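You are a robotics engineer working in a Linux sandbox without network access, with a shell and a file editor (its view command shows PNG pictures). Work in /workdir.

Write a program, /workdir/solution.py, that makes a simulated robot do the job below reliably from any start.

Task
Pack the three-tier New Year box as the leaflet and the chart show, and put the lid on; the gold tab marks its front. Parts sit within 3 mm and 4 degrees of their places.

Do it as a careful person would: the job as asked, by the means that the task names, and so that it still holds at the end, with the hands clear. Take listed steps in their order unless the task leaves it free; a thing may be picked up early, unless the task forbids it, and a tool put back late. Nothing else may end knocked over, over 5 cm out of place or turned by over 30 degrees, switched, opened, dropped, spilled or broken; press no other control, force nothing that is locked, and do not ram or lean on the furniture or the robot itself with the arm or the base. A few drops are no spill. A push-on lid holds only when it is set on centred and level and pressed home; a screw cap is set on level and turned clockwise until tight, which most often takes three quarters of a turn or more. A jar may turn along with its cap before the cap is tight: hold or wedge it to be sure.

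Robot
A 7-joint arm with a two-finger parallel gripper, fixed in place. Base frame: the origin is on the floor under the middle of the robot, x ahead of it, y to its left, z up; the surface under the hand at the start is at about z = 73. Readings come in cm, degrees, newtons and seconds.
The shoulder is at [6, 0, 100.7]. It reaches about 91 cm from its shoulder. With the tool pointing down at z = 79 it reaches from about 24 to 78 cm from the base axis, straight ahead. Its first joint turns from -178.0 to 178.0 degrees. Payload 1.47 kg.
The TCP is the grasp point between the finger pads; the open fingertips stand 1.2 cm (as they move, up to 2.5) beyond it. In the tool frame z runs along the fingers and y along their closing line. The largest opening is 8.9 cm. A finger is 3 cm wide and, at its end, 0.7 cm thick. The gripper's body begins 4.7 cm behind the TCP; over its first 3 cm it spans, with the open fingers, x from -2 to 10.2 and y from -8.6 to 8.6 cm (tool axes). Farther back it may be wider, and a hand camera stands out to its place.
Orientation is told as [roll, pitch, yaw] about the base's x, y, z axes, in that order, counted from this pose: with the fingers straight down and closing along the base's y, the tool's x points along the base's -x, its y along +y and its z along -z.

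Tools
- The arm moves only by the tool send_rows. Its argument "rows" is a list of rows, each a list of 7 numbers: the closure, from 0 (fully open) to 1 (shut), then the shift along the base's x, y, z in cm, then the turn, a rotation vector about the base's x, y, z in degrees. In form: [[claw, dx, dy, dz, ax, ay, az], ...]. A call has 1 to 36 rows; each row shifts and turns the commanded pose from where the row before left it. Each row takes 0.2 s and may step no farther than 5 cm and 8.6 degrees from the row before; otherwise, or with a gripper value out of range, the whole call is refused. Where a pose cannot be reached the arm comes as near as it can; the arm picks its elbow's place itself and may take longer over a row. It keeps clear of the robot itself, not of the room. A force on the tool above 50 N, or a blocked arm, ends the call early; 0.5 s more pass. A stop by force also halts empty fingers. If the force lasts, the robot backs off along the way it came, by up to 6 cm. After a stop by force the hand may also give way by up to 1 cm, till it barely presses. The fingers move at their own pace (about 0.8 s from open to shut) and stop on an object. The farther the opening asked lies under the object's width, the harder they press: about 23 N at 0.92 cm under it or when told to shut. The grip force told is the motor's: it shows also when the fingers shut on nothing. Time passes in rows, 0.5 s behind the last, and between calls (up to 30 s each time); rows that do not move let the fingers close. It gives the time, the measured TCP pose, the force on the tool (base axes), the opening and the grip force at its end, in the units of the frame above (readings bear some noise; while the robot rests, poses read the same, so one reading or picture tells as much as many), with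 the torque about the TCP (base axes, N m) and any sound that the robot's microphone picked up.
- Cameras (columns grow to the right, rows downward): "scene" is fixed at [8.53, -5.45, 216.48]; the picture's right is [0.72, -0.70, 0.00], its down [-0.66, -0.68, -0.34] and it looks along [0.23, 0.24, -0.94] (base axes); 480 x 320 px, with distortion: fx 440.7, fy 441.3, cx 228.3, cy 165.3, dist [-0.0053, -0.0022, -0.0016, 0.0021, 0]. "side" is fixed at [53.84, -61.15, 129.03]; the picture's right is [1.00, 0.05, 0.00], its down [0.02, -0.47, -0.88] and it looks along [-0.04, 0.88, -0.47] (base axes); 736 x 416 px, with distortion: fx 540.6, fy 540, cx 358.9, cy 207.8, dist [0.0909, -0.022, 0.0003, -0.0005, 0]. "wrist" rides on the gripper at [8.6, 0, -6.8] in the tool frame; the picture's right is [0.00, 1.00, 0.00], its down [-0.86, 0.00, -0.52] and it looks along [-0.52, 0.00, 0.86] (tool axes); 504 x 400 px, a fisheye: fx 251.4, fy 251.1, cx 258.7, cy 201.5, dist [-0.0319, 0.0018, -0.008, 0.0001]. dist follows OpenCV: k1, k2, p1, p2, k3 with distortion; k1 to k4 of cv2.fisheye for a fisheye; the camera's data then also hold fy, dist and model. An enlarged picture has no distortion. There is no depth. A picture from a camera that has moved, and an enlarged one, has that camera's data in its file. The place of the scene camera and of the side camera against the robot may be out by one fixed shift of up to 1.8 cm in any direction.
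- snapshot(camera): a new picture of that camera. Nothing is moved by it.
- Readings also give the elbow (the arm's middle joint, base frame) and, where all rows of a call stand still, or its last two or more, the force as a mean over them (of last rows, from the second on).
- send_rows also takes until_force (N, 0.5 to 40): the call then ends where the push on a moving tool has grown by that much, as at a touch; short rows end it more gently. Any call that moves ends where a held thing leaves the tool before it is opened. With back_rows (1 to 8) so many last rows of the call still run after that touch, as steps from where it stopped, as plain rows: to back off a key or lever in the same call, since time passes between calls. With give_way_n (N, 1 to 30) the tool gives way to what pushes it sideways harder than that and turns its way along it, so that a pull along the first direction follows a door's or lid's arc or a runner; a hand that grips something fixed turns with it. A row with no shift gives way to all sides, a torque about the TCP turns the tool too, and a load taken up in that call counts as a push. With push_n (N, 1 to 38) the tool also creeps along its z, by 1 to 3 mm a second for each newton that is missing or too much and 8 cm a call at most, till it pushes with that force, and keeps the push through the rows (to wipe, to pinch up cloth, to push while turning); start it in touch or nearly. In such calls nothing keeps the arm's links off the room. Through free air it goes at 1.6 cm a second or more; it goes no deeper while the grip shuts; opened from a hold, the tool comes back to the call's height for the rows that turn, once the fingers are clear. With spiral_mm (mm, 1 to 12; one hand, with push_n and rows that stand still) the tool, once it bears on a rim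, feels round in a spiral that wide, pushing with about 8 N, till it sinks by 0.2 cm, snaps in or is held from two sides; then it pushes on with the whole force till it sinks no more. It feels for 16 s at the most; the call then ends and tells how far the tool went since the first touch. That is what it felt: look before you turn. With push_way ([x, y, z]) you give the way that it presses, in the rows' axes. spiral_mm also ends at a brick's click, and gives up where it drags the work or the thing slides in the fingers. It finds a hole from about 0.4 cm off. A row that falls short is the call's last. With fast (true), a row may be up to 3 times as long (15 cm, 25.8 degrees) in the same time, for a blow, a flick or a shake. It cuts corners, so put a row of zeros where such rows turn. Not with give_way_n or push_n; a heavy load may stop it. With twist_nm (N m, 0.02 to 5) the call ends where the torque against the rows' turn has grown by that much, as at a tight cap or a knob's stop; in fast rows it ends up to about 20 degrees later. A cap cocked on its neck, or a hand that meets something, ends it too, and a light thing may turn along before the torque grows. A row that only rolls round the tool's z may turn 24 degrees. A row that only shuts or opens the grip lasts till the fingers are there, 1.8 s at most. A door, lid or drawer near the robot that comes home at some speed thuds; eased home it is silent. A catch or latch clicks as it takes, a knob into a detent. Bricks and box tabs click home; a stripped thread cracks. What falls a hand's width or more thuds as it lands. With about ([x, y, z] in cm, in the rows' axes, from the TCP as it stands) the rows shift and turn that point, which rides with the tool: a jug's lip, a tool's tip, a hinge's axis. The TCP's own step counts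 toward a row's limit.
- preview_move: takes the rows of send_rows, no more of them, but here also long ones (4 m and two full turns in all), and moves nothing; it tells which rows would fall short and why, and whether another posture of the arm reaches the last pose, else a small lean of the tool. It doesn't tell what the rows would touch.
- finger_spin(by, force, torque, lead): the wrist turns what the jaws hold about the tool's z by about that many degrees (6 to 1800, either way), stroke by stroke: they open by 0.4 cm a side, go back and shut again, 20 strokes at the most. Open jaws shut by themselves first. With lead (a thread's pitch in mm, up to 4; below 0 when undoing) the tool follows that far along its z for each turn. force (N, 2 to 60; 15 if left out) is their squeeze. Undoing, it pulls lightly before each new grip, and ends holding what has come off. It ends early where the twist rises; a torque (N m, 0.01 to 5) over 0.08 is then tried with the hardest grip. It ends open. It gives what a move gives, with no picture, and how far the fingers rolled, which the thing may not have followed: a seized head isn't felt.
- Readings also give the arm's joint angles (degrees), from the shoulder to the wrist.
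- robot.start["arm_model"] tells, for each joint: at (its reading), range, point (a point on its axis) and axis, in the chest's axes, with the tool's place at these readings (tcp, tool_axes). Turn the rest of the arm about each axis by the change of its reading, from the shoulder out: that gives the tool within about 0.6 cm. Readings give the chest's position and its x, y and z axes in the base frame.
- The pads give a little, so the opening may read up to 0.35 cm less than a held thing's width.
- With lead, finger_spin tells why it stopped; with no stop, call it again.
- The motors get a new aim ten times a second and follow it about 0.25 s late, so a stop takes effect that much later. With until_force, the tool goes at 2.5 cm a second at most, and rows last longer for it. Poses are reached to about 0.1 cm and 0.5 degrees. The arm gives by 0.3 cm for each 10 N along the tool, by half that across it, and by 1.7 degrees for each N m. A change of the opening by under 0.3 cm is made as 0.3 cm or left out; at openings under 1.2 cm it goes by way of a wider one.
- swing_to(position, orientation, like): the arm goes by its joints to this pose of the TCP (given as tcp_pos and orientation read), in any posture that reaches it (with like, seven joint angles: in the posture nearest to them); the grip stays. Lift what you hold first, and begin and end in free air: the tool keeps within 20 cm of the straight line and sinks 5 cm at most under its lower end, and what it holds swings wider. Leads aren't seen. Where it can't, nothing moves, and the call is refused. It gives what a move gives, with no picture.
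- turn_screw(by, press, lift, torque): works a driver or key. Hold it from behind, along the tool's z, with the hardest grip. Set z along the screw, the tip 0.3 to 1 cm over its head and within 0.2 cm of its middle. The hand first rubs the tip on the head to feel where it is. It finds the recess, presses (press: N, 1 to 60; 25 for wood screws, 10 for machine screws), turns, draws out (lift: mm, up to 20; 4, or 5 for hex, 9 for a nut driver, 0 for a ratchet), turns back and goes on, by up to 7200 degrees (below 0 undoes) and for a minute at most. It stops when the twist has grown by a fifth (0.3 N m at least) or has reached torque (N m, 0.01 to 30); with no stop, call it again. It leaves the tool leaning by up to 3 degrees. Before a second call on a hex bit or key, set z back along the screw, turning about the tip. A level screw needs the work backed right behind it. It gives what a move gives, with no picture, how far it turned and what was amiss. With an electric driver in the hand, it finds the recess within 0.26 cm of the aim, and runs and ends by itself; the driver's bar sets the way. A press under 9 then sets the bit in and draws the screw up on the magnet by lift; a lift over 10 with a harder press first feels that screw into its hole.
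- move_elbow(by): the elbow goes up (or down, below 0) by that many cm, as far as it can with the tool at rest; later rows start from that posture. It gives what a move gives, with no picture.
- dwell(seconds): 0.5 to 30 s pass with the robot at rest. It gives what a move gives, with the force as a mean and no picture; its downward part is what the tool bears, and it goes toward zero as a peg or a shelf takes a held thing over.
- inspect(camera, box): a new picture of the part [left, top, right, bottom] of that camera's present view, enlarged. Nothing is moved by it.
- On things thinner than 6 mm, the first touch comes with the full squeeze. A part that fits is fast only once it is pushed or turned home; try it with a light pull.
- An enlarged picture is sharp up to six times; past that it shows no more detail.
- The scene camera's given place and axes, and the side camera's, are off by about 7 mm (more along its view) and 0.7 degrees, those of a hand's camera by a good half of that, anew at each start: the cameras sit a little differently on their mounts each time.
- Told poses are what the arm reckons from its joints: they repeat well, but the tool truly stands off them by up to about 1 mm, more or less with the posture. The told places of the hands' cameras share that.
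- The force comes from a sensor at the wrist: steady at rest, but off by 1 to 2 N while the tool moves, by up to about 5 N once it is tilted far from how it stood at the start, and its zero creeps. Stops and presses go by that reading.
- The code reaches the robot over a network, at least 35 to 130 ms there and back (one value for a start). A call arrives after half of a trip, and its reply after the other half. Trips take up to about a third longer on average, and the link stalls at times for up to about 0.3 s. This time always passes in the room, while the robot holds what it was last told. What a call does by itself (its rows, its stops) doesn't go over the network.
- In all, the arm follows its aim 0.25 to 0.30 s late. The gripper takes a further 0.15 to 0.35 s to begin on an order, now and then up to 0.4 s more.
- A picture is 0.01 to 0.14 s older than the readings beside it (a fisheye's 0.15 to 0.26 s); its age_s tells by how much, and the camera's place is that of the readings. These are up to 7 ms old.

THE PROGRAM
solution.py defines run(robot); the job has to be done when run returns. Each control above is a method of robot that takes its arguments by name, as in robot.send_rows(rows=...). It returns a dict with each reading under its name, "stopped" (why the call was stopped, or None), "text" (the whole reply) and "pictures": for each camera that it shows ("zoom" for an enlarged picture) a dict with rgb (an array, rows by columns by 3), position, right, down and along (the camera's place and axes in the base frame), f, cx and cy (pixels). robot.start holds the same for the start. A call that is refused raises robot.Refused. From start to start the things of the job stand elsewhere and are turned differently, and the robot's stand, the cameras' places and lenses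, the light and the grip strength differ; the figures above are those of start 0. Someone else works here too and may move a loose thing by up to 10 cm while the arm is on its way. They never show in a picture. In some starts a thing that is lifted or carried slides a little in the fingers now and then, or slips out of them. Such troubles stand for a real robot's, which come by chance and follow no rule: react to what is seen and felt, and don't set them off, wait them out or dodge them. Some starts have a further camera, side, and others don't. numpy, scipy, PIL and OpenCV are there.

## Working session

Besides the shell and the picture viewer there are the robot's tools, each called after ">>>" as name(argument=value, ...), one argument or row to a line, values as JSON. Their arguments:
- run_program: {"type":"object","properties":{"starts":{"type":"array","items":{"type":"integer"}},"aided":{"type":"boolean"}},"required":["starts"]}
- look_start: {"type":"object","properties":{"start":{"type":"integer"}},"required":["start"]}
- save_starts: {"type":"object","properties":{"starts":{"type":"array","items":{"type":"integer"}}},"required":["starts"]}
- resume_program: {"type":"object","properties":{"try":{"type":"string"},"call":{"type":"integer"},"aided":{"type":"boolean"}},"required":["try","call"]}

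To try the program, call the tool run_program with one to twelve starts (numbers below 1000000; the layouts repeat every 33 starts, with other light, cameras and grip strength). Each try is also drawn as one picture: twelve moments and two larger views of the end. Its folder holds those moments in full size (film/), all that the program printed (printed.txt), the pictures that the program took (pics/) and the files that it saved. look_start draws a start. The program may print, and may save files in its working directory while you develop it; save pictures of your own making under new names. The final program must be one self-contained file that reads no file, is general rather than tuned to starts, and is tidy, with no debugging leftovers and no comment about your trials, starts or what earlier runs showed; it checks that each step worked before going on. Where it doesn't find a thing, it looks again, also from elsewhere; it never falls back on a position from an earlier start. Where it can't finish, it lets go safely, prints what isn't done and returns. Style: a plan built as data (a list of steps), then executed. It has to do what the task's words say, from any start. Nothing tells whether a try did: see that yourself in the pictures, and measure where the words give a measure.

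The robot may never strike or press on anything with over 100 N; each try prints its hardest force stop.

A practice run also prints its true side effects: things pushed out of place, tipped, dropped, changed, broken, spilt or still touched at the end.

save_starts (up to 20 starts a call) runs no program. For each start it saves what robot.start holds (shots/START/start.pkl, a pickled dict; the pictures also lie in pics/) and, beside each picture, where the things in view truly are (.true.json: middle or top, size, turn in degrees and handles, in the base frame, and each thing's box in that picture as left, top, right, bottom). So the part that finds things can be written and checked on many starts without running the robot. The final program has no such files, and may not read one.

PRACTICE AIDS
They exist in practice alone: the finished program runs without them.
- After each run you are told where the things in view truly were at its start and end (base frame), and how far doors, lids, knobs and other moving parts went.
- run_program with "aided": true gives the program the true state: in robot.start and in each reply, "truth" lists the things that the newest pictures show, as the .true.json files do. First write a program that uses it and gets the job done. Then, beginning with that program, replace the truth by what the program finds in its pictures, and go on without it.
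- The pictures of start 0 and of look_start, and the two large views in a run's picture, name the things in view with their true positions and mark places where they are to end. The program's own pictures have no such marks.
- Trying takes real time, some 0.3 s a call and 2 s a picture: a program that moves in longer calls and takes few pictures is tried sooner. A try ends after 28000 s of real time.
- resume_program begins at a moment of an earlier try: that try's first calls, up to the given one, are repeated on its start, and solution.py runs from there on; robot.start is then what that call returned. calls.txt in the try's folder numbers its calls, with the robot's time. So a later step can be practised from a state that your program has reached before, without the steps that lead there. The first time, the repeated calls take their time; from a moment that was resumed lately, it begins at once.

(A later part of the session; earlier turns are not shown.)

```bash
cd /workdir; cat src/35_edges.py src/40_parts.py
```

```text
# ---------------------------------------------------------------- fitting edges

RED, PALE, GOLD = (1.0, -1.0, 0.0), (0.3, 0.5, 0.2), (0.5, 0.5, -1.0)


@dataclass
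class Edge:
    """Points of an edge; the colour mix `rising` grows along `across`, or any colour changes there if it is None."""
    points: np.ndarray
    along: np.ndarray
    across: np.ndarray
    rising: tuple = None


def straight(start, end, across, rising, spacing=0.35):
    count = max(3, round(np.linalg.norm(np.subtract(end, start)) / spacing))
    along = np.subtract(end, start) / np.linalg.norm(np.subtract(end, start))
    return Edge(np.linspace(start, end, count), np.tile(along, (count, 1)), np.tile(across, (count, 1)), rising)


def circle(radius, height, rising, angles=np.arange(0, 360, 6)):
    out = np.array([toward(angle) for angle in angles])
    return Edge(out * radius + UP * height, np.cross(UP, out), -out, rising)


def square(half, height, rising, inward=True):
    sides = [(toward(angle), toward(angle + 90)) for angle in (0, 90, 180, 270)]
    return [straight(out * half + UP * height - side * (half - 0.4), out * half + UP * height + side * (half - 0.4),
                     -out if inward else out, rising) for out, side in sides]


def silhouette(eye, middles, radii, bearings, rising):
    """For each ball, the point of its outline that lies toward a bearing."""
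    rays = (eye - middles) / np.linalg.norm(eye - middles, axis=1, keepdims=True)
    along = np.cross(rays, [toward(angle) for angle in bearings])
    along /= np.linalg.norm(along, axis=1, keepdims=True)
    out = np.cross(along, rays)
    return Edge(middles + out * radii[:, None], along, -out, rising)


@dataclass
class Marks:
    """Where one view shows the edge points of a part."""
    view: View
    points: np.ndarray
    pixels: np.ndarray
    normals: np.ndarray
    spread: np.ndarray
    looked_for: int

    def misses(self, pose):
        return ((self.view.project(carry(pose, self.points)) - self.pixels) * self.normals).sum(1) / self.spread


def trace(view, pose, edge, reach):
    """Looks across an edge, up to reach each way, for the step in the picture."""
    points = carry(pose, edge.points)
    pixels = view.project(points)
    along, across = (view.project(points + 0.02 * way @ pose[:3, :3].T) - pixels for way in (edge.along, edge.across))
    along /= np.maximum(np.linalg.norm(along, axis=1, keepdims=True), 1e-9)
    normals = along[:, ::-1] * [1, -1]
    normals *= np.where((normals * across).sum(1) < 0, -1, 1)[:, None]
    scale = view.focus[0] / np.linalg.norm(points - view.eye, axis=1)
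    span = np.maximum(reach * scale, 2.0)
    steps = np.arange(-math.ceil(span.max()) - 4, math.ceil(span.max()) + 4.1, 0.5)
    lines = pixels[:, None] + normals[:, None] * steps[:, None]
    sideways = along[:, None] * np.clip(0.06 * scale, 0.7, 3.0)[:, None, None]
    colours = np.mean([view.read(lines + sideways * k, view.rgb) for k in (-1, -0.5, 0, 0.5, 1)], axis=0)
    change = 2 * ndimage.gaussian_filter1d(colours, 1.8, axis=1, order=1, mode="nearest")
    change = np.linalg.norm(change, axis=-1) / 1.7 if edge.rising is None else change @ edge.rising
    peaks = (change > np.roll(change, 1, 1)) & (change >= np.roll(change, -1, 1)) & (np.abs(steps) <= span[:, None])
    best = np.where(peaks, change * np.exp(-0.5 * (steps / span[:, None]) ** 2), 0).argmax(1).clip(1, len(steps) - 2)
    rows = np.arange(len(points))
    before, peak, after = (change[rows, best + k] for k in (-1, 0, 1))
    offset = steps[best] + 0.25 * (after - before) / np.maximum(2 * peak - before - after, 1e-6)
    found = pixels + normals * offset[:, None]
    clear = view.clear.astype(np.float32)
    shown = view.read(pixels[None], clear)[0] > 0.99
    good = shown & peaks[rows, best] & (peak > 1.5) & (view.read(found[None], clear)[0] > 0.99)
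    spread = np.hypot(0.3 + 2.0 / np.maximum(peak, 1.5), 0.012 * scale)
    return edge.points[good], found[good], normals[good], spread[good], int(shown.sum())


def marks(view, part, pose, reach):
    eye = carry(np.linalg.inv(pose), view.eye)
    *columns, looked_for = zip(*(trace(view, pose, edge, reach) for edge in part.edges(eye)))
    return Marks(view, *(np.concatenate(column) for column in columns), sum(looked_for))


def softened(misses, scale):
    """Residuals whose squares sum to a loss that lets outliers go."""
    return np.sign(misses) * scale * np.sqrt(np.log1p((misses / scale) ** 2))


def fit(part, views, guess, freedom, reaches=(0.6, 0.3, 0.15, 0.08)):
    """The pose near a guess at which the part's edges lie on the pictures, and the share of them that do.

    freedom tells how far the guess may be out, in shift and turn along its own axes."""
    freedom = np.asarray(freedom, float)
    free, step = freedom > 0, np.zeros(6)

    def posed(values):
        step[free] = values * freedom[free]
        return nudged(guess, step)

    values = np.zeros(free.sum())
    for reach in reaches:
        found = [marks(view, part, posed(values), reach) for view in views]
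        values = least_squares(
            lambda v: np.concatenate([softened(m.misses(posed(v)), 1.0 + 8 * reach) for m in found] + [3 * v]),
            values, max_nfev=12).x
    pose = posed(values)
    return pose, sum((np.abs(m.misses(pose)) < 2).sum() for m in found) / max(30, sum(m.looked_for for m in found))


def calibrate(camera, part, views):
    """Finds the camera's true seat, and with it the place of a level part whose height is known."""
    guess, values = part.pose, np.zeros(9)
    slack = np.array([2.0, 2.0, 5.0, 0.4, 0.4, 0.4, 0.6, 0.6, 0.6])

    def misses(trial, found, scale):
        x, y, yaw, *error = trial * slack
        camera.error, part.pose = np.array(error), nudged(guess, [x, y, 0, 0, 0, yaw])
        return np.concatenate([softened(m.misses(part.pose), scale) for m in found] + [3 * trial])

    for reach in (0.9, 0.5, 0.25, 0.12, 0.08):
        found = [marks(view, part, part.pose, reach) for view in views]
        values = least_squares(misses, values, args=(found, 1.0 + 8 * reach), max_nfev=15).x
        misses(values, found, 1.0)
    return sum((np.abs(m.misses(part.pose)) < 2).sum() for m in found) / max(30, sum(m.looked_for for m in found))
# ---------------------------------------------------------------- the parts

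PAD = 1.6


@dataclass
class Grip:
    """A hand pose in a part's axes, with the opening to come in with."""
    hand: np.ndarray
    opening: float
    cost: float = 0.0


def pinch(point, width, deep, pitch=0.0, heading=0.0):
    """The hand pose whose pads, shut to width, reach deep under a point; pitch swings the fingertips toward heading."""
    rise = PAD * (math.cos(math.radians(pitch)) + abs(math.sin(math.radians(pitch)))) - deep
    pad = frame(np.add(point, UP * rise), turn(UP * heading) @ turn(lean_toward(0, pitch)))
    return pad @ hand_at(UP * (fingertip(width) - PAD), 0)


class Part:
    """A thing of the job. Its origin is the middle of its top rim, edge or face."""
    blocks = ()                         # its body, as opposite corners
    period = 360                        # the turn after which it looks the same
    level = TABLE                       # the height at which a survey looks for it
    yaws = (0,)                         # the turns in which a survey looks for it
    freedom = (0.4, 0.4, 0.3, 1, 1, 3)  # how far a first guess of its pose may be out
    sure = 0.6                          # the support from which a measurement counts
    grips = ()                          # grips for packing it
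    rough_grips = ()                    # grips that only do for bringing it to a better place
    step_back = 0.0                     # how far behind the grip the last look is taken from
    width = parting = 0.0               # the opening that holds it, and the one that lets it go in the box
    play = None                         # how it may shift and turn in the fingers, if that can be seen
    aside = 0.0                         # how far off it is held so as not to hide the box
    slant = frame()                     # its pose when let go, from its place in the box
    seat = 0.0                          # its height over the rim of the tier that takes it
    leeway = 0.35                       # how high over that it may be felt to stop
    press = 0.0                         # the push that sends it home
    tolerance = (0.3, 0.3, 0.25)        # how far off its place it may be seen

    def __init__(self, name, pose=None):
        self.name, self.pose = name, pose

    @property
    def position(self):
        return self.pose[:3, 3]

    def hull(self, margin=0.0, pose=None):
        points = np.concatenate([corners(*block) for block in self.blocks])
        return carry(self.pose if pose is None else pose, corners(points.min(0) - margin, points.max(0) + margin))

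    def distance_to(self, points):
        """How far points lie from its footprint."""
        half = np.abs(self.hull(pose=frame())).max(0)[:2]
        return np.linalg.norm(np.maximum(np.abs(carry(np.linalg.inv(self.pose), points)[..., :2]) - half, 0), axis=-1)

    def matched(self, views, plane, reach, yaws):
        """The score and pose of its stencil's best match on a plane, within reach of the plane's middle."""
        sheet = Sheet(plane, reach + 11, 0.12)
        layers = self.layers(sheet.laid_out(views), sheet.cell)
        return sheet.best_places(layers, self.stencil, yaws, sheet.distance_from(plane[:3, 3]) <= reach)[0]

    def measure(self, views, reach=3.0):
        """Its pose within reach of where it was, and how well the views bear that out (0 to 1)."""
        return fit(self, views, self.matched(views, self.pose, reach, range(-12, 13, 3))[1], self.freedom)

    def refine(self, view):
        """Like measure, where its pose is nearly known."""
        return fit(self, [view], self.pose, self.freedom)


class Tier(Part):
    blocks = [((-7.8, 7.3, -5.8), (7.8, 7.8, 0)), ((-7.8, -7.8, -5.8), (7.8, -7.3, 0)),
              ((7.3, -7.8, -5.8), (7.8, 7.8, 0)), ((-7.8, -7.8, -5.8), (-7.3, 7.8, 0))]
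    period, level, yaws = 90, TABLE + 5.8, range(0, 90, 4)
    grips = [Grip(pinch((0, y, 0), 0.5, 1.55), 2.4) for y in (7.55, -7.55)]
    width, parting, play = 0.5, 1.6, (0.2, 0.2, 0.4, 2, 1.5, 1)
    aside, seat, press = 3.3, 5.2, 6.0

    @staticmethod
    def layers(logs, cell):
        return [np.clip((redness(logs) - 0.35) / 0.4, 0, 1)]

    @staticmethod
    def stencil(x, y):
        out = np.maximum(abs(x), abs(y))
        return [mean_over((out > 5.5) & (out < 7.2)) - mean_over((out > 7.5) & (out < 8.7))]

    def edges(self, eye):
        return square(7.31, 0, RED)


class BottomTier(Tier):
    """The footed tier; y points from the gold tab to the back."""
    blocks = Tier.blocks + [((-8.8, -9.6, -7.0), (8.8, 8.8, -5.9))]
    level = TABLE + 7.0

    def face_front(self, views):
        """Turns its axes to the gold tab. Tells by how much that side outshines the others."""
        x, y = np.meshgrid(np.linspace(-6, 6, 61), np.linspace(-8.9, -8.35, 5))
        sides, shine = [turned(self.pose, yaw) for yaw in (0, 90, 180, 270)], []
        for side in sides:
            view = min(views, key=lambda view: carry(np.linalg.inv(side), view.eye)[1])
            gold = yellowness(view.logs(carry(side, np.stack([x, y, 0 * x - 6.1], -1))))
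            shine.append(np.median(gold[abs(x) < 2.6]) - np.median(gold[abs(x) > 3.6]))
        self.pose = sides[int(np.argmax(shine))]
        return max(shine) - sorted(shine)[-2]


class Lid(Part):
    blocks = [((-7.8, -7.8, -1.15), (7.8, 7.8, 0)), ((-1.1, -1.1, 0), (1.1, 1.1, 2.05))]
    period, level, yaws = 90, TABLE + 1.15, range(0, 90, 5)
    grips = [Grip(pinch((0, 0, 2.05), 2.25, 1.55, pitch), 4.5, abs(pitch) / 15) for pitch in (0, 12, 20, 28, 36, -12, -20)]
    width, parting, play = 2.25, 4.0, (0.3, 0.2, 0.4, 1.5, 2, 2)
    aside, seat, press = 3.3, 0.55, 12.0

    @staticmethod
    def layers(logs, cell):
        return [np.minimum(yellowness(logs), 1.0) + 0.3 * logs[..., 1]]

    @staticmethod
    def stencil(x, y):
        out, radius = np.maximum(abs(x), abs(y)), np.hypot(x, y)
        return [0.6 * mean_over((radius > 1.5) & (radius < 2.8)) - 0.5 * mean_over((radius > 3.4) & (radius < 5))
                + 0.4 * mean_over((out > 8.1) & (out < 9)) - 0.5 * mean_over((out > 6) & (out < 7.5))]

    def edges(self, eye):
        outline = square(7.8, 0, None, inward=False)
        for edge in outline:
            if edge.across[0] @ eye > 7.8:
                edge.points[:, 2] = -0.55
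        return outline + [circle(3.0, 0.03, GOLD)]


class Divider(Part):
    """A long divider with its notch up; x runs along it."""
    half = 7.2
    blocks = [((-half, -0.2, -3.6), (half, 0.2, 0))]
    period, freedom = 180, (0.2, 0.3, 0.15, 0, 0, 2)
    grips = [Grip(pinch((-1.5, 0, 0), 0.4, 1.5), 1.5)]
    width, parting, play = 0.4, 1.4, (0.08, 0.1, 0.4, 0, 0.5, 0.5)
    seat, leeway, press, tolerance = -1.3, 0.9, 6.0, (0.8, 0.25, 0.8)

    def edges(self, eye):
        """The sides of its top, and those ends whose face does not show."""
        half = self.half
        sides = [straight((0.4 - half, y, 0), (half - 0.4, y, 0), (0, -5 * y, 0), PALE, half / 18) for y in (0.2, -0.2)]
        return sides + [straight((end * half, -0.08, 0), (end * half, 0.08, 0), (-end, 0, 0), PALE, 0.02)
                        for end in (1, -1) if end * eye[0] < half + 0.3]


class CrossDivider(Divider):
    """A long divider with its notch down. It is held where the fingers clear the one that it crosses."""
    grips = [Grip(pinch((-2.2, 0, 0), 0.4, 1.5), 1.5)]


class ShortDivider(Divider):
    """The short divider; its notch is underneath, at x = 3.2."""
    half = 4.0
    blocks = [((-half, -0.2, -3.6), (half, 0.2, 0))]
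    period, step_back = 360, 4.5
    grips = [Grip(pinch((-1.0, 0, 0), 0.4, 1.5), 1.5), Grip(pinch((0.9, 0, 0), 0.4, 1.5, heading=180), 1.5)]


class Rack(Part):
    """The rack with its dividers; y points from the short one to the hindmost."""
    blocks = [((-7.3, -9.0, -4.4), (7.3, 9.0, -2.4))]
    level, yaws, freedom = TABLE + 4.4, range(0, 360, 3), (0.4, 0.4, 0, 0, 0, 3)
    slots = [("first lower divider", Divider, 7.5), ("second lower divider", Divider, 4.5), ("third lower divider", Divider, 1.5),
             ("first crossing divider", CrossDivider, -1.5), ("second crossing divider", CrossDivider, -4.5),
             ("short divider", ShortDivider, -7.5)]

    @staticmethod
    def layers(logs, cell):
        return [logs[..., 1]]

    @staticmethod
    def stencil(x, y):
        span, off = (abs(x) < np.where(y < -6, 3.8, 7)) & (abs(y) < 9), abs(y % 3 - 1.5)
        return [mean_over(span & (off < 0.25)) - mean_over(span & (off > 0.6))]

    def measure(self, views, reach=1.2):
        yaws = [half_turn + yaw for half_turn in (0, 180) for yaw in (-3, -1.5, 0, 1.5, 3)]
        return fit(self, views, self.matched(views, self.pose, reach, yaws)[1], self.freedom, (0.4, 0.2, 0.1))

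    def dividers(self):
        return [kind(name, self.pose @ frame((0, y, 0))) for name, kind, y in self.slots]

    def edges(self, eye):
        return [Edge(edge.points + (0, y, 0), edge.along, edge.across, edge.rising)
                for name, kind, y in self.slots for edge in kind(name).edges(eye)]


class Cup(Part):
    blocks = [((-2.2, -1.2, -2.65), (2.2, 1.2, 1.0)), ((-1.2, -2.2, -2.65), (1.2, 2.2, 1.0))]
    period, level, freedom, sure = 15, TABLE + 3.1, (0.5, 0.5, 0.6, 15, 15, 0), 0.5
    grips = [Grip(pinch((0, 0, 0), 4.55, 1.6), opening, cost) for opening, cost in ((7.0, 0.0), (5.8, 1.0))]
    rough_grips = [Grip(pinch((0, 0, 0), 4.55, 1.6, pitch), 7.0, abs(pitch) / 15) for pitch in (0, 12, 24, 34, 42, 50, -12, -24)]
    width, parting, seat, leeway, tolerance = 4.55, 5.0, -2.25, 1.5, (0.3, 0.3, 0.5)
    # Tones of the food and of the rim against the wood round them, and the weight of each tone.
    foods = {"taro": (-0.19, 0.02, -0.02, -0.80, -0.34, -0.75), "carrot": (-0.55, 0.59, 0.37, -0.40, -0.58, 0.17),
             "lotus root": (0.18, -0.11, -0.19, -0.90, 0.15, -0.07), "kelp roll": (-1.06, -0.16, 0.06, -0.06, -0.01, 0.59),
             "black bean": (-1.44, 0.00, -0.22, 0.22, -0.12, -0.25), "chestnut": (-0.04, 0.07, 1.06, -0.80, 0.16, -0.79),
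             "green bean": (-0.20, -0.51, 0.58, -0.09, 0.18, -0.38), "salmon roe": (-1.07, 0.84, 0.27, -0.17, -0.87, -0.31),
             "fish cake": (-0.43, 0.44, -0.52, -0.36, -0.17, -0.36), "egg roll": (-0.63, 0.36, 0.48, -0.41, 0.42, 0.52)}
    weights = np.float32([0.5, 1.0, 1.0, 0.25, 0.7, 0.6])

    @classmethod
    def layers(cls, logs, cell):
        radius = Sheet(frame(), 5.0, cell).distance_from(UP)
        around = mean_over((radius > 3.2) & (radius < 5))
        seen = np.dstack([filtered(tones(logs), mean_over(ring) - around) for ring in (radius < 1.4, abs(radius - 2.08) < 0.23)])
        blurred = np.float32(list(cls.foods.values())) * np.float32([0.8] * 3 + [0.45] * 3)
        return slopes(logs, cell, 0.2) + [np.min([np.linalg.norm((seen - food) * cls.weights, axis=-1) for food in blurred], axis=0)]

    @staticmethod
    def stencil(x, y):
        radius, angle = np.hypot(x, y), 2 * np.arctan2(y, x)
        ring = mean_over((radius > 1.6) & (radius < 2.7))
        return [0.2 * mean_over(radius < 1.5) - 0.4 * mean_over((radius > 3.2) & (radius < 5)),
                ring * np.cos(angle), ring * np.sin(angle), -0.7 * (radius == 0)]

    @staticmethod
    def rim_stencil(x, y):
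        radius, angle = np.hypot(x, y), 2 * np.arctan2(y, x)
        ring = mean_over(np.exp(-((radius - 2.3) / 0.06) ** 2) + 0.7 * np.exp(-((radius - 2.1) / 0.06) ** 2))
        return [ring * np.cos(angle), ring * np.sin(angle)]

    def edges(self, eye):
        return [circle(2.3, 0, None), circle(2.1, 0, None)]

    def matched(self, views, plane, reach, yaws=(0,)):
        sheet = Sheet(plane, reach + 2.5, 0.06)
        layers = np.mean([slopes(sheet.laid_out([view]), sheet.cell, 0.05)[1:] for view in views], axis=0)
        return sheet.best_places(layers, self.rim_stencil, yaws, sheet.distance_from(plane[:3, 3]) <= reach)[0]

    def on_planes(self, views, planes, reach, freedom):
        score, guess = max((self.matched(views, plane, reach) for plane in planes), key=lambda match: match[0])
        pose, support = fit(self, views, guess, freedom, (0.09, 0.07, 0.05))
        return pose, min(score, support + 0.2)

    def measure(self, views, reach=2.2):
        """A cup stands on the table, on the board or aslant on the board's edge."""
        leans = [(2.65, (0, 0, 0)), (3.65, (0, 0, 0))]
        leans += [(3.25, toward(360 * k / count) * tilt) for tilt, count in ((14, 8), (24, 12)) for k in range(count)]
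        planes = [frame((*self.position[:2], TABLE + height), turn(lean)) for height, lean in leans]
        return self.on_planes(views, planes, reach, self.freedom)

    def refine(self, view):
        return self.on_planes([view], [self.pose], 1.4, (0.5, 0.5, 0.2, 0, 0, 0))

    def unlikeness(self, view):
        """How far its colours lie from those of each food; a printed dot is like none."""
        def ring(inner, outer, height):
            points = [[toward(angle) * radius + UP * height for angle in range(0, 360, 6)] for radius in np.linspace(inner, outer, 7)]
            return view.logs(carry(self.pose, points)).reshape(-1, 3)

        food, rim, wood = ring(0.5, 1.4, 0.8), ring(2.13, 2.27, 0), tones(ring(3.6, 4.4, -2))
        wood = np.median(wood[wood[:, 0] >= np.median(wood[:, 0])], axis=0)
        seen = np.r_[np.median(tones(food), axis=0) - wood, np.median(tones(rim), axis=0) - wood]
        plain = food.std(0).mean() < 0.09
        return {name: 9.0 if plain else float(np.linalg.norm((seen - known) * self.weights)) for name, known in self.foods.items()}


class Tray(Part):
    """The prawn tray. There is no room for fingers beside it in the box, so it is held by one end and
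    stood on the other."""
    blocks = [((-5.8, -2.3, -2.0), (5.8, 2.3, 0)), ((-5.2, -1.6, 0), (5.2, 1.6, 1.7))]
    period, level, yaws = 180, TABLE + 3.2, range(0, 180, 6)
    freedom, sure = (0.5, 0.5, 0.6, 10, 6, 4), 0.55
    grips = [Grip(pinch((-4.3, 0, 0), 4.6, 1.55, 20), 6.8)]
    rough_grips = [Grip(pinch((0, 0, 0), 4.6, 1.1, pitch), 7.0, abs(pitch) / 15) for pitch in (0, 15, 30, 45, -15)]
    width, parting, play = 4.6, 5.0, (0.3, 0.1, 0.4, 0, 4, 0.5)
    slide = 0.5  # how far it runs on as its high end comes down
    slant = frame((5.7 - slide, 0, -2.0), turn((0, 20, 0))) @ frame((-5.7, 0, 2.0))
    seat, leeway, tolerance = -2.9, 1.0, (0.3, 0.3, 0.5)
    # Middle and radius of the segments of one prawn, from head to tail; the other lies the other way round.
    segments = np.array([(-4.4 + 8.8 * k, 0.69 + 0.53 * math.sin(math.pi * k), 0.84 - 0.44 * k, 0.79 - 0.41 * k)
                         for k in np.linspace(0, 1, 8)])

    @staticmethod
    def layers(logs, cell):
        return [np.clip(redness(logs), 0.1, 0.7), slopes(logs, cell, 0.2)[0]]

    @classmethod
    def stencil(cls, x, y):
        out = np.maximum(abs(x) - 5.7, abs(y) - 2.2)
        prawns = np.any([np.hypot((side * x - a) / 0.85, (side * y - b) / radius) < 1
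                         for a, b, _, radius in cls.segments for side in (1, -1)], axis=0)
        return [mean_over(prawns) - mean_over(~prawns & (out < 0.8)), 0.5 * (mean_over(out < -0.5) - mean_over((out > 1.5) & (out < 4)))]

    def edges(self, eye):
        balls = [(*segment, angle - 1.8 * segment[0]) for segment in self.segments for angle in (90, -90)]
        balls += [(-4.49, 0.66, 0.84, 0.74, angle) for angle in range(120, 241, 20)]
        balls += [(4.95, 0.54, 0.4, 0.25, angle) for angle in (-30, 0, 30)]
        balls = np.r_[balls, np.multiply(balls, (-1, -1, 1, 1, 1)) + (0, 0, 0, 0, 180)]
        sides = [straight((-5.2, y, -0.1), (5.2, y, -0.1), (0, -y / 2.25, 0), None, 0.7) for y in (2.25, -2.25) if eye[1] / y < 1]
        return [silhouette(eye, balls[:, :3], balls[:, 3], balls[:, 4], RED)] + sides

    def measure(self, views, reach=3.0):
        """It lies on the table, on the board or aslant on the board's edge."""
        planes = [frame((*self.position[:2], TABLE + height), yaw=yaw_of(self.pose)) for height in (2.6, 3.1, 3.6)]
        prawns = max((self.matched(views, plane, reach, range(-15, 16, 3)) for plane in planes), key=lambda match: match[0])[1]
        guesses = [nudged(prawns, [0, 0, 0, roll, 0, 0]) @ frame(-0.6 * UP) for roll in (0, 14, -14)]
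        guesses = [fit(self, views, guess, (0.5, 0.5, 0.5, 4, 6, 4), (0.5, 0.3))[0] for guess in guesses]
        return max((fit(self, views, guess, self.freedom, (0.25, 0.15, 0.1)) for guess in guesses), key=lambda found: found[1])

    def refine(self, view):
        return fit(self, [view], self.pose, (0.4, 0.4, 0.2, 0, 0, 2), (0.4, 0.25, 0.15, 0.1))
```

```bash
cd /workdir; cat src/50_room.py src/60_hand.py src/70_finder.py
```

```text
# ---------------------------------------------------------------- room for the hand

HAND_BLOCKS = [((-3.8, -5.5, -16.0), (3.8, 5.5, -6.5)),
               ((7.0, -1.8, -10.5), (11.5, 1.8, -5.6)),
               ((3.0, -1.0, -14.0), (8.0, 1.0, -8.5)),
               ((-6.5, -3.0, -14.0), (0.0, 3.0, -9.0)),
               ((-5.0, -5.0, -30.0), (5.0, 5.0, -16.0))]
PAPER_LEAN = 29.0


def hand_blocks(gap):
    return finger_blocks(gap) + HAND_BLOCKS


def hand_corners(hand, gap):
    return carry(hand, np.concatenate([corners(*block) for block in hand_blocks(gap)]))


def reachable(hand, spare=0.8):
    """Whether the arm gets to a hand pose with some stretch and wrist roll to spare."""
    angle, radius, _, roll = polar(hand)[:4]
    along = hand[:3, 2]
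    outward = toward(angle) - along * (toward(angle) @ along)
    wrist = hand[:3, 3] - 24.7 * along - 7.6 * outward / np.linalg.norm(outward)
    return 13.0 < np.linalg.norm(wrist - SHOULDER) < 64.9 - spare and radius > 20.0 and abs(roll) < 150


def within_reach(hand):
    """The pose, drawn in toward the shoulder if it is too far out."""
    while not reachable(hand, 0.3) and apart(hand[:3, 3], SHOULDER) > 50 and abs(polar(hand)[3]) < 150:
        hand = shifted(hand, -toward(azimuth(hand[:3, 3])) * 0.25)
    return hand


def overlook(angle, radius):
    """A hand pose high over the table whose camera looks down near a place given from the shoulder."""
    return from_polar(np.r_[angle, np.clip(radius - 3, 34, 60), 108, 0, lean_toward(0, 26)])


def over(position):
    return overlook(azimuth(position), apart(position, SHOULDER))


class Scene:
    """The parts as they were last seen, and the room that they leave."""

    def __init__(self):
        self.parts = {}
        self.packed = []
        self.papers = []
        self.spread = []
        self.blocked = []

    @property
    def top_tier(self):
        return [part for part in self.packed if isinstance(part, Tier)][-1]

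    def others(self, part):
        return [other for other in self.parts.values() if other is not part and other.pose is not None]

    def height(self, without=None):
        return max([BottomTier.level] + [part.hull()[:, 2].max() for part in self.others(without)])

    def move_box(self, pose):
        """Takes a new pose of the top tier; all that is packed goes along."""
        change = pose @ np.linalg.inv(self.top_tier.pose)
        for part in self.packed:
            part.pose = change @ part.pose

    def place_papers(self, back):
        """The leaflet and the chart lean back behind the hindmost parts, roughly across a direction."""
        for angle in (back - 8, back + 8):
            foot = max((part.hull() @ toward(angle)).max() for part in self.parts.values()) + 1.5
            normal = turn(lean_toward(angle, -PAPER_LEAN)) @ toward(angle)
            self.papers.append((normal, normal @ (toward(angle) * foot + UP * TABLE)))

    def in_papers(self, points):
        """How deep some points reach into the space where the papers may stand."""
        return max([0.0] + [(points @ normal).max() - offset for normal, offset in self.papers])

    def obstacles(self, without, box_height=None):
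        """Points all over the other parts; with box_height, as they will be once the box has grown to that."""
        points = [carry(part.pose, skin(part.blocks)) for part in self.others(without)]
        if box_height:
            tier = self.top_tier
            points.append(carry(tier.pose, skin([((-7.8, -7.8, 0), (7.8, 7.8, box_height - tier.position[2]))])))
        return np.concatenate(points)

    def cost(self, hand, opening, obstacles):
        """How awkward a hand pose is; infinite where it can't be had."""
        body = hand_corners(hand, opening)
        if not reachable(hand) or body[:, 2].min() < TABLE + 0.15:
            return math.inf
        local, room = carry(np.linalg.inv(hand), obstacles), 1.2
        local = local[(np.abs(local[:, 1]) < 10) & (local[:, 2] < 4) & (np.abs(local[:, 0] - 2.5) < 10.5)]
        for low, high in hand_blocks(opening):
            beyond = np.abs(local - np.add(low, high) / 2) - np.abs(np.subtract(high, low)) / 2
            room = np.linalg.norm(np.maximum(beyond, 0), axis=1).min(initial=room)
        failures = sum(apart(hand[:3, 3], old[:3, 3]) < 2 and abs(hand[:3, 1] @ old[:3, 1]) > 0.85 for old in self.blocked)
        return math.inf if room < 0.2 else 2 * (1.2 - room) + self.in_papers(body) + (polar(hand)[3] / 100) ** 2 + 3 * failures

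    def ways_to_grip(self, part, grips, obstacles, pose=None):
        """Cost, grip and the part's pose as that grip takes it, for all that can be had, best first."""
        stances = [turned(part.pose if pose is None else pose, yaw) for yaw in range(0, 360, part.period)]
        ways = [(grip.cost + self.cost(stance @ grip.hand, grip.opening, obstacles), grip, stance)
                for grip in grips for stance in stances]
        return sorted((way for way in ways if way[0] < math.inf), key=lambda way: way[0])
# ---------------------------------------------------------------- moving about


class Hand:
    """Takes the hand, and what it holds, about the scene."""

    def __init__(self, robot, scene):
        self.robot, self.scene = robot, scene
        self.arm = Arm(robot)
        self.camera = Camera(robot, self.arm)
        self.held = self.in_hand = None

    @property
    def pose(self):
        return self.arm.pose

    def body(self, hand):
        """The corners of the hand and of what it holds, at a hand pose."""
        points = hand_corners(hand, self.arm.gap)
        return np.r_[points, self.held.hull(pose=hand @ self.in_hand)] if self.held else points

    def follow(self, poses, **options):
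        """Goes through the poses and keeps track of the held part. Tells whether it got through unstopped."""
        through = self.arm.follow(poses, **options)
        if self.held:
            self.held.pose = self.pose @ self.in_hand
            if abs(self.arm.gap - self.held.width) > 0.25:
                part, self.held = self.held, None
                raise Dropped(f"the {part.name} slipped out of the fingers")
        return through

    def go(self, poses):
        if not self.follow(poses):
            raise Trouble(f"the arm {self.arm.stopped}")
        if np.linalg.norm(self.pose[:3, 3] - poses[-1][:3, 3]) > 0.6:
            raise Trouble("the arm fell short of its goal")

    def slide(self, goal, pace=1.5):
        self.go(self.arm.line(goal, pace))

    def rise(self, by, pace=1.0):
        self.slide(within_reach(shifted(self.pose, UP * by)), pace)

    def lower(self, goal, pace, force):
        """Comes straight down on a goal until it is there or feels something. Tells how high over it it stopped."""
        start = raised(goal, self.pose[2, 3])
        self.follow([start] + self.arm.line(goal, pace, start), until_force=force)
        return self.pose[2, 3] - goal[2, 3]

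    def settle(self, goal, leeway, taps=8):
        """Lowers the held part to a goal, tapping round it if it stops short. Tells whether it got there."""
        for tap in range(taps):
            aim = shifted(goal, toward(137.5 * tap) * 0.045 * math.sqrt(tap) - UP * 0.5)
            if self.lower(aim, 0.2, 3.0) - 0.5 < leeway:
                return True
            self.rise(0.5, 0.5)
        return False

    def travel(self, goal):
        """Up, across and down to a hand pose."""
        if apart(goal[:3, 3], self.pose[:3, 3]) < 1.0 and angle_between(goal, self.pose) < 3:
            return self.slide(goal)
        hang = max(pose[2, 3] - self.body(pose)[:, 2].min() for pose in (self.pose, goal))
        height = self.scene.height(without=self.held) + hang + 2.5
        if not self.held and abs(self.arm.joints[2]) > 45:
            self.slide(within_reach(raised(self.pose, height)), 2.0)
            self.square_up()
        start, end = (within_reach(raised(pose, height)) for pose in (self.pose, goal))
        across = [self.off_papers(within_reach(pose)) for pose in self.arm.arc(end, 3.0 if self.held else 4.0, start)]
        self.go(self.arm.line(start, 2.0) + across + self.arm.line(goal, 2.0, end))

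    def off_papers(self, hand):
        depth = self.scene.in_papers(self.body(hand))
        return shifted(hand, -self.scene.papers[0][0] * (1, 1, 0) * depth) if depth else hand

    def square_up(self):
        try:
            self.arm.square_up()
        except self.robot.Refused:
            pass

    def look(self, pose, points=None):
        """A picture from a hand pose, enlarged round the points if there are any."""
        self.travel(pose)
        return self.camera.wide() if points is None else self.camera.close(points)

    def take(self, part, grip):
        """Picks a part up, after a last look from straight over the grip."""
        self.arm.set_opening(grip.opening)
        lookout = within_reach(backed(shifted(part.pose @ grip.hand, UP * 5), part.step_back))
        pose, support = part.refine(self.look(lookout, part.hull(1.2)))
        if support < part.sure:
            raise NotThere(f"the {part.name} is not where it was")
        part.pose, goal = pose, pose @ grip.hand
        if apart(goal[:3, 3], self.pose[:3, 3]) > 0.5:
            self.slide(within_reach(raised(goal, self.pose[2, 3])))
        if self.lower(goal, 0.35, 4.0) > 0.5:
            self.scene.blocked.append(goal)
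            raise Trouble(f"the fingers met something beside the {part.name}")
        self.arm.move_fingers(part.width - 0.7)
        if abs(self.arm.gap - part.width) > 0.25:
            raise Trouble(f"the fingers did not get hold of the {part.name}")
        self.held, self.in_hand = part, np.linalg.inv(self.pose) @ pose
        self.in_hand[1, 3] -= (self.in_hand @ grip.hand)[1, 3]
        self.rise(4.5, 0.75)

    def holding(self, pose):
        """The hand pose that puts the held part at a pose."""
        return pose @ np.linalg.inv(self.in_hand)

    def see_held(self, view):
        """Measures how the held part sits in the fingers."""
        part = self.held
        pose, support = fit(part, [view], part.pose, part.play)
        if support > 0.45:
            part.pose, self.in_hand = pose, np.linalg.inv(view.hand) @ pose

    def let_go(self, opening, height):
        """Opens and draws the fingertips up to a height."""
        self.held = None
        self.arm.move_fingers(opening)
        self.rise(max(1.0, height - self.body(self.pose)[:, 2].min()))
# ---------------------------------------------------------------- finding the parts


class Finder:
    """Looks for the parts and enters them in the scene."""

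    def __init__(self, hand):
        self.hand, self.scene = hand, hand.scene
        self.views, self.surveys = [], 0

    def survey(self):
        """Pictures of the whole table, from other places each time."""
        shift = (0, 9, -7)[self.surveys % 3]
        places = [(angle, 63) for angle in np.linspace(-45, 90, 7)] + [(angle, 41) for angle in np.linspace(90, -45, 6)]
        self.views = [self.hand.look(overlook(angle + shift, radius)) for angle, radius in places]
        self.surveys += 1
        return self.views

    def candidates(self, kind, views, count):
        """The likeliest poses of a kind of part, away from the parts that are known."""
        eyes = np.array([view.eye for view in views])
        middle = (eyes.min(0) + eyes.max(0)) / 2
        sheet = Sheet(frame((*middle[:2], kind.level)), np.ptp(eyes, axis=0).max() / 2 + 36, 0.25)
        allowed = np.any([sheet.distance_from(eye) < 32 for eye in eyes], axis=0) & (sheet.distance_from(SHOULDER) > 18)
        breadth = np.abs(kind("").hull(pose=frame())[:, :2]).min()
        for part in self.scene.others(None):
            allowed &= part.distance_to(sheet.points) > 0.7 * breadth
        layers = kind.layers(sheet.laid_out(views), sheet.cell)
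        return [pose for _, pose in sheet.best_places(layers, kind.stencil, kind.yaws, allowed, count, 1.7 * breadth)]

    def checked(self, kind, guesses):
        """Those of the guesses that a close look bears out, each as a part with the picture of it."""
        for guess in guesses:
            part = kind("", guess)
            view = self.hand.look(over(part.position), part.hull(1.5))
            part.pose, support = part.measure([view])
            if support >= kind.sure and all(other.distance_to(part.position) > 1 for other in self.scene.others(None)):
                yield part, view

    def find_box(self):
        """Finds the footed tier and its front, and calibrates the camera on it."""
        for _ in range(4):
            views, tiers = self.survey(), []
            for guess in self.candidates(Tier, views, 3):
                nearest = sorted(views, key=lambda view: apart(view.eye, guess[:3, 3]))[:3]
                tiers.append(fit(Tier(""), nearest, shifted(guess, UP * 0.4), (1, 1, 1.5, 0, 0, 5), (1.0, 0.6, 0.3, 0.2)))
            pose, _ = max(tiers, key=lambda tier: (tier[1] > 0.4, tier[0][2, 3]))
            box = BottomTier("bottom tier", frame((*pose[:2, 3], BottomTier.level), yaw=yaw_of(pose)))
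            views = [self.hand.look(pose, box.hull(1.5)) for pose in self.poses_round(box)]
            if calibrate(self.hand.camera, box, views) > 0.75 and box.face_front(views) > 0.3:
                self.scene.parts[box.name] = box
                self.scene.packed.append(box)
                return
            self.hand.camera.error = np.zeros(6)
        raise Trouble("the bottom tier with its gold tab was not found")

    @staticmethod
    def poses_round(box):
        """For each side of the box, a hand pose over its middle and one that shows that side's foot."""
        angle, poses = azimuth(box.position), []
        for roll in sorted(wrap(angle - yaw_of(box.pose) - side) for side in (0, 90, 180, 270)):
            heading = angle - np.clip(roll, -135, 135)
            outside = box.position + toward(angle - roll) * 13.5 - toward(heading) * 8.65
            poses += [hand_at(box.position + UP * 7, heading), hand_at(outside + UP * 15, heading)]
        return [within_reach(pose) for pose in poses]

    def find(self, parts, near=None):
        """Finds some parts, first round a place if one is given, then all over the table."""
        for part in parts:
            part.pose = None
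        for attempt in range(4):
            views = self.survey() if attempt else self.views if near is None else [self.hand.look(over(near))]
            for kind in (Tier, Lid, Rack, Tray, Cup):
                missing = [part for part in parts if type(part) is kind and part.pose is None]
                if missing and kind is Cup:
                    self.find_cups(missing, views)
                elif missing:
                    for part, (found, _) in zip(missing, self.checked(kind, self.candidates(kind, views, len(missing) + 2))):
                        part.pose = found.pose
            if all(part.pose is not None for part in parts):
                return
        raise Trouble("not found: " + ", ".join(part.name for part in parts if part.pose is None))

    def find_cups(self, missing, views):
        """Looks at likely places until the missing cups are among those seen. Others seen there have been moved."""
        loose = [part for part in self.scene.parts.values() if isinstance(part, Cup) and part not in self.scene.packed]
        poses, costs, pairs = [], [], []
        for cup, view in self.checked(Cup, self.candidates(Cup, views, len(missing) + 8)):
            if any(apart(cup.position, pose[:3, 3]) < 3 for pose in poses):
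                continue
            unlike = cup.unlikeness(view)
            poses.append(cup.pose)
            costs.append([min(unlike[part.name], 1.0) for part in loose])
            pairs = [(loose[column], poses[row], costs[row][column]) for row, column in zip(*linear_sum_assignment(costs))]
            if all(any(part is found and cost < 0.55 for found, _, cost in pairs) for part in missing):
                break
        for part, pose, cost in pairs:
            if cost < (0.75 if part in missing else 0.4):
                part.pose = pose

    def spare_places(self, part):
        """Level, empty places for a part, well within reach and among the other parts, so that they are on the table."""
        sheet = Sheet(frame((*SHOULDER[:2], TABLE + 0.5)), 72, 0.25)
        spread = np.concatenate([other.hull() for other in self.scene.parts.values()] + self.scene.spread)
        inside = np.zeros(sheet.points.shape[:2], np.uint8)
        cv2.fillConvexPoly(inside, cv2.convexHull(np.int32((spread[:, :2] - sheet.points[0, 0, :2]) / sheet.cell)), 1)
        half = np.abs(part.hull(pose=frame())).max(0)[:2]
        radius = sheet.distance_from(SHOULDER)
        allowed = (cv2.distanceTransform(inside, cv2.DIST_L2, 3) * sheet.cell > half.max()) & (radius > 34) & (radius < 62)
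        taken = np.any([other.distance_to(sheet.points) < 1.5 for other in self.scene.others(None)], axis=0)
        busy = np.maximum(slopes(sheet.laid_out(self.views), sheet.cell, 0.3)[0], taken)

        def footprint(x, y):
            return [-mean_over(np.hypot(np.maximum(abs(x) - half[0], 0), np.maximum(abs(y) - half[1], 0)) < 1.5)]

        places = sheet.best_places([busy], footprint, part.yaws, allowed, 15, 3.0)
        return [(-score, shifted(pose, UP * (TABLE - pose[2, 3] - part.hull(pose=frame())[:, 2].min()))) for score, pose in places]
```

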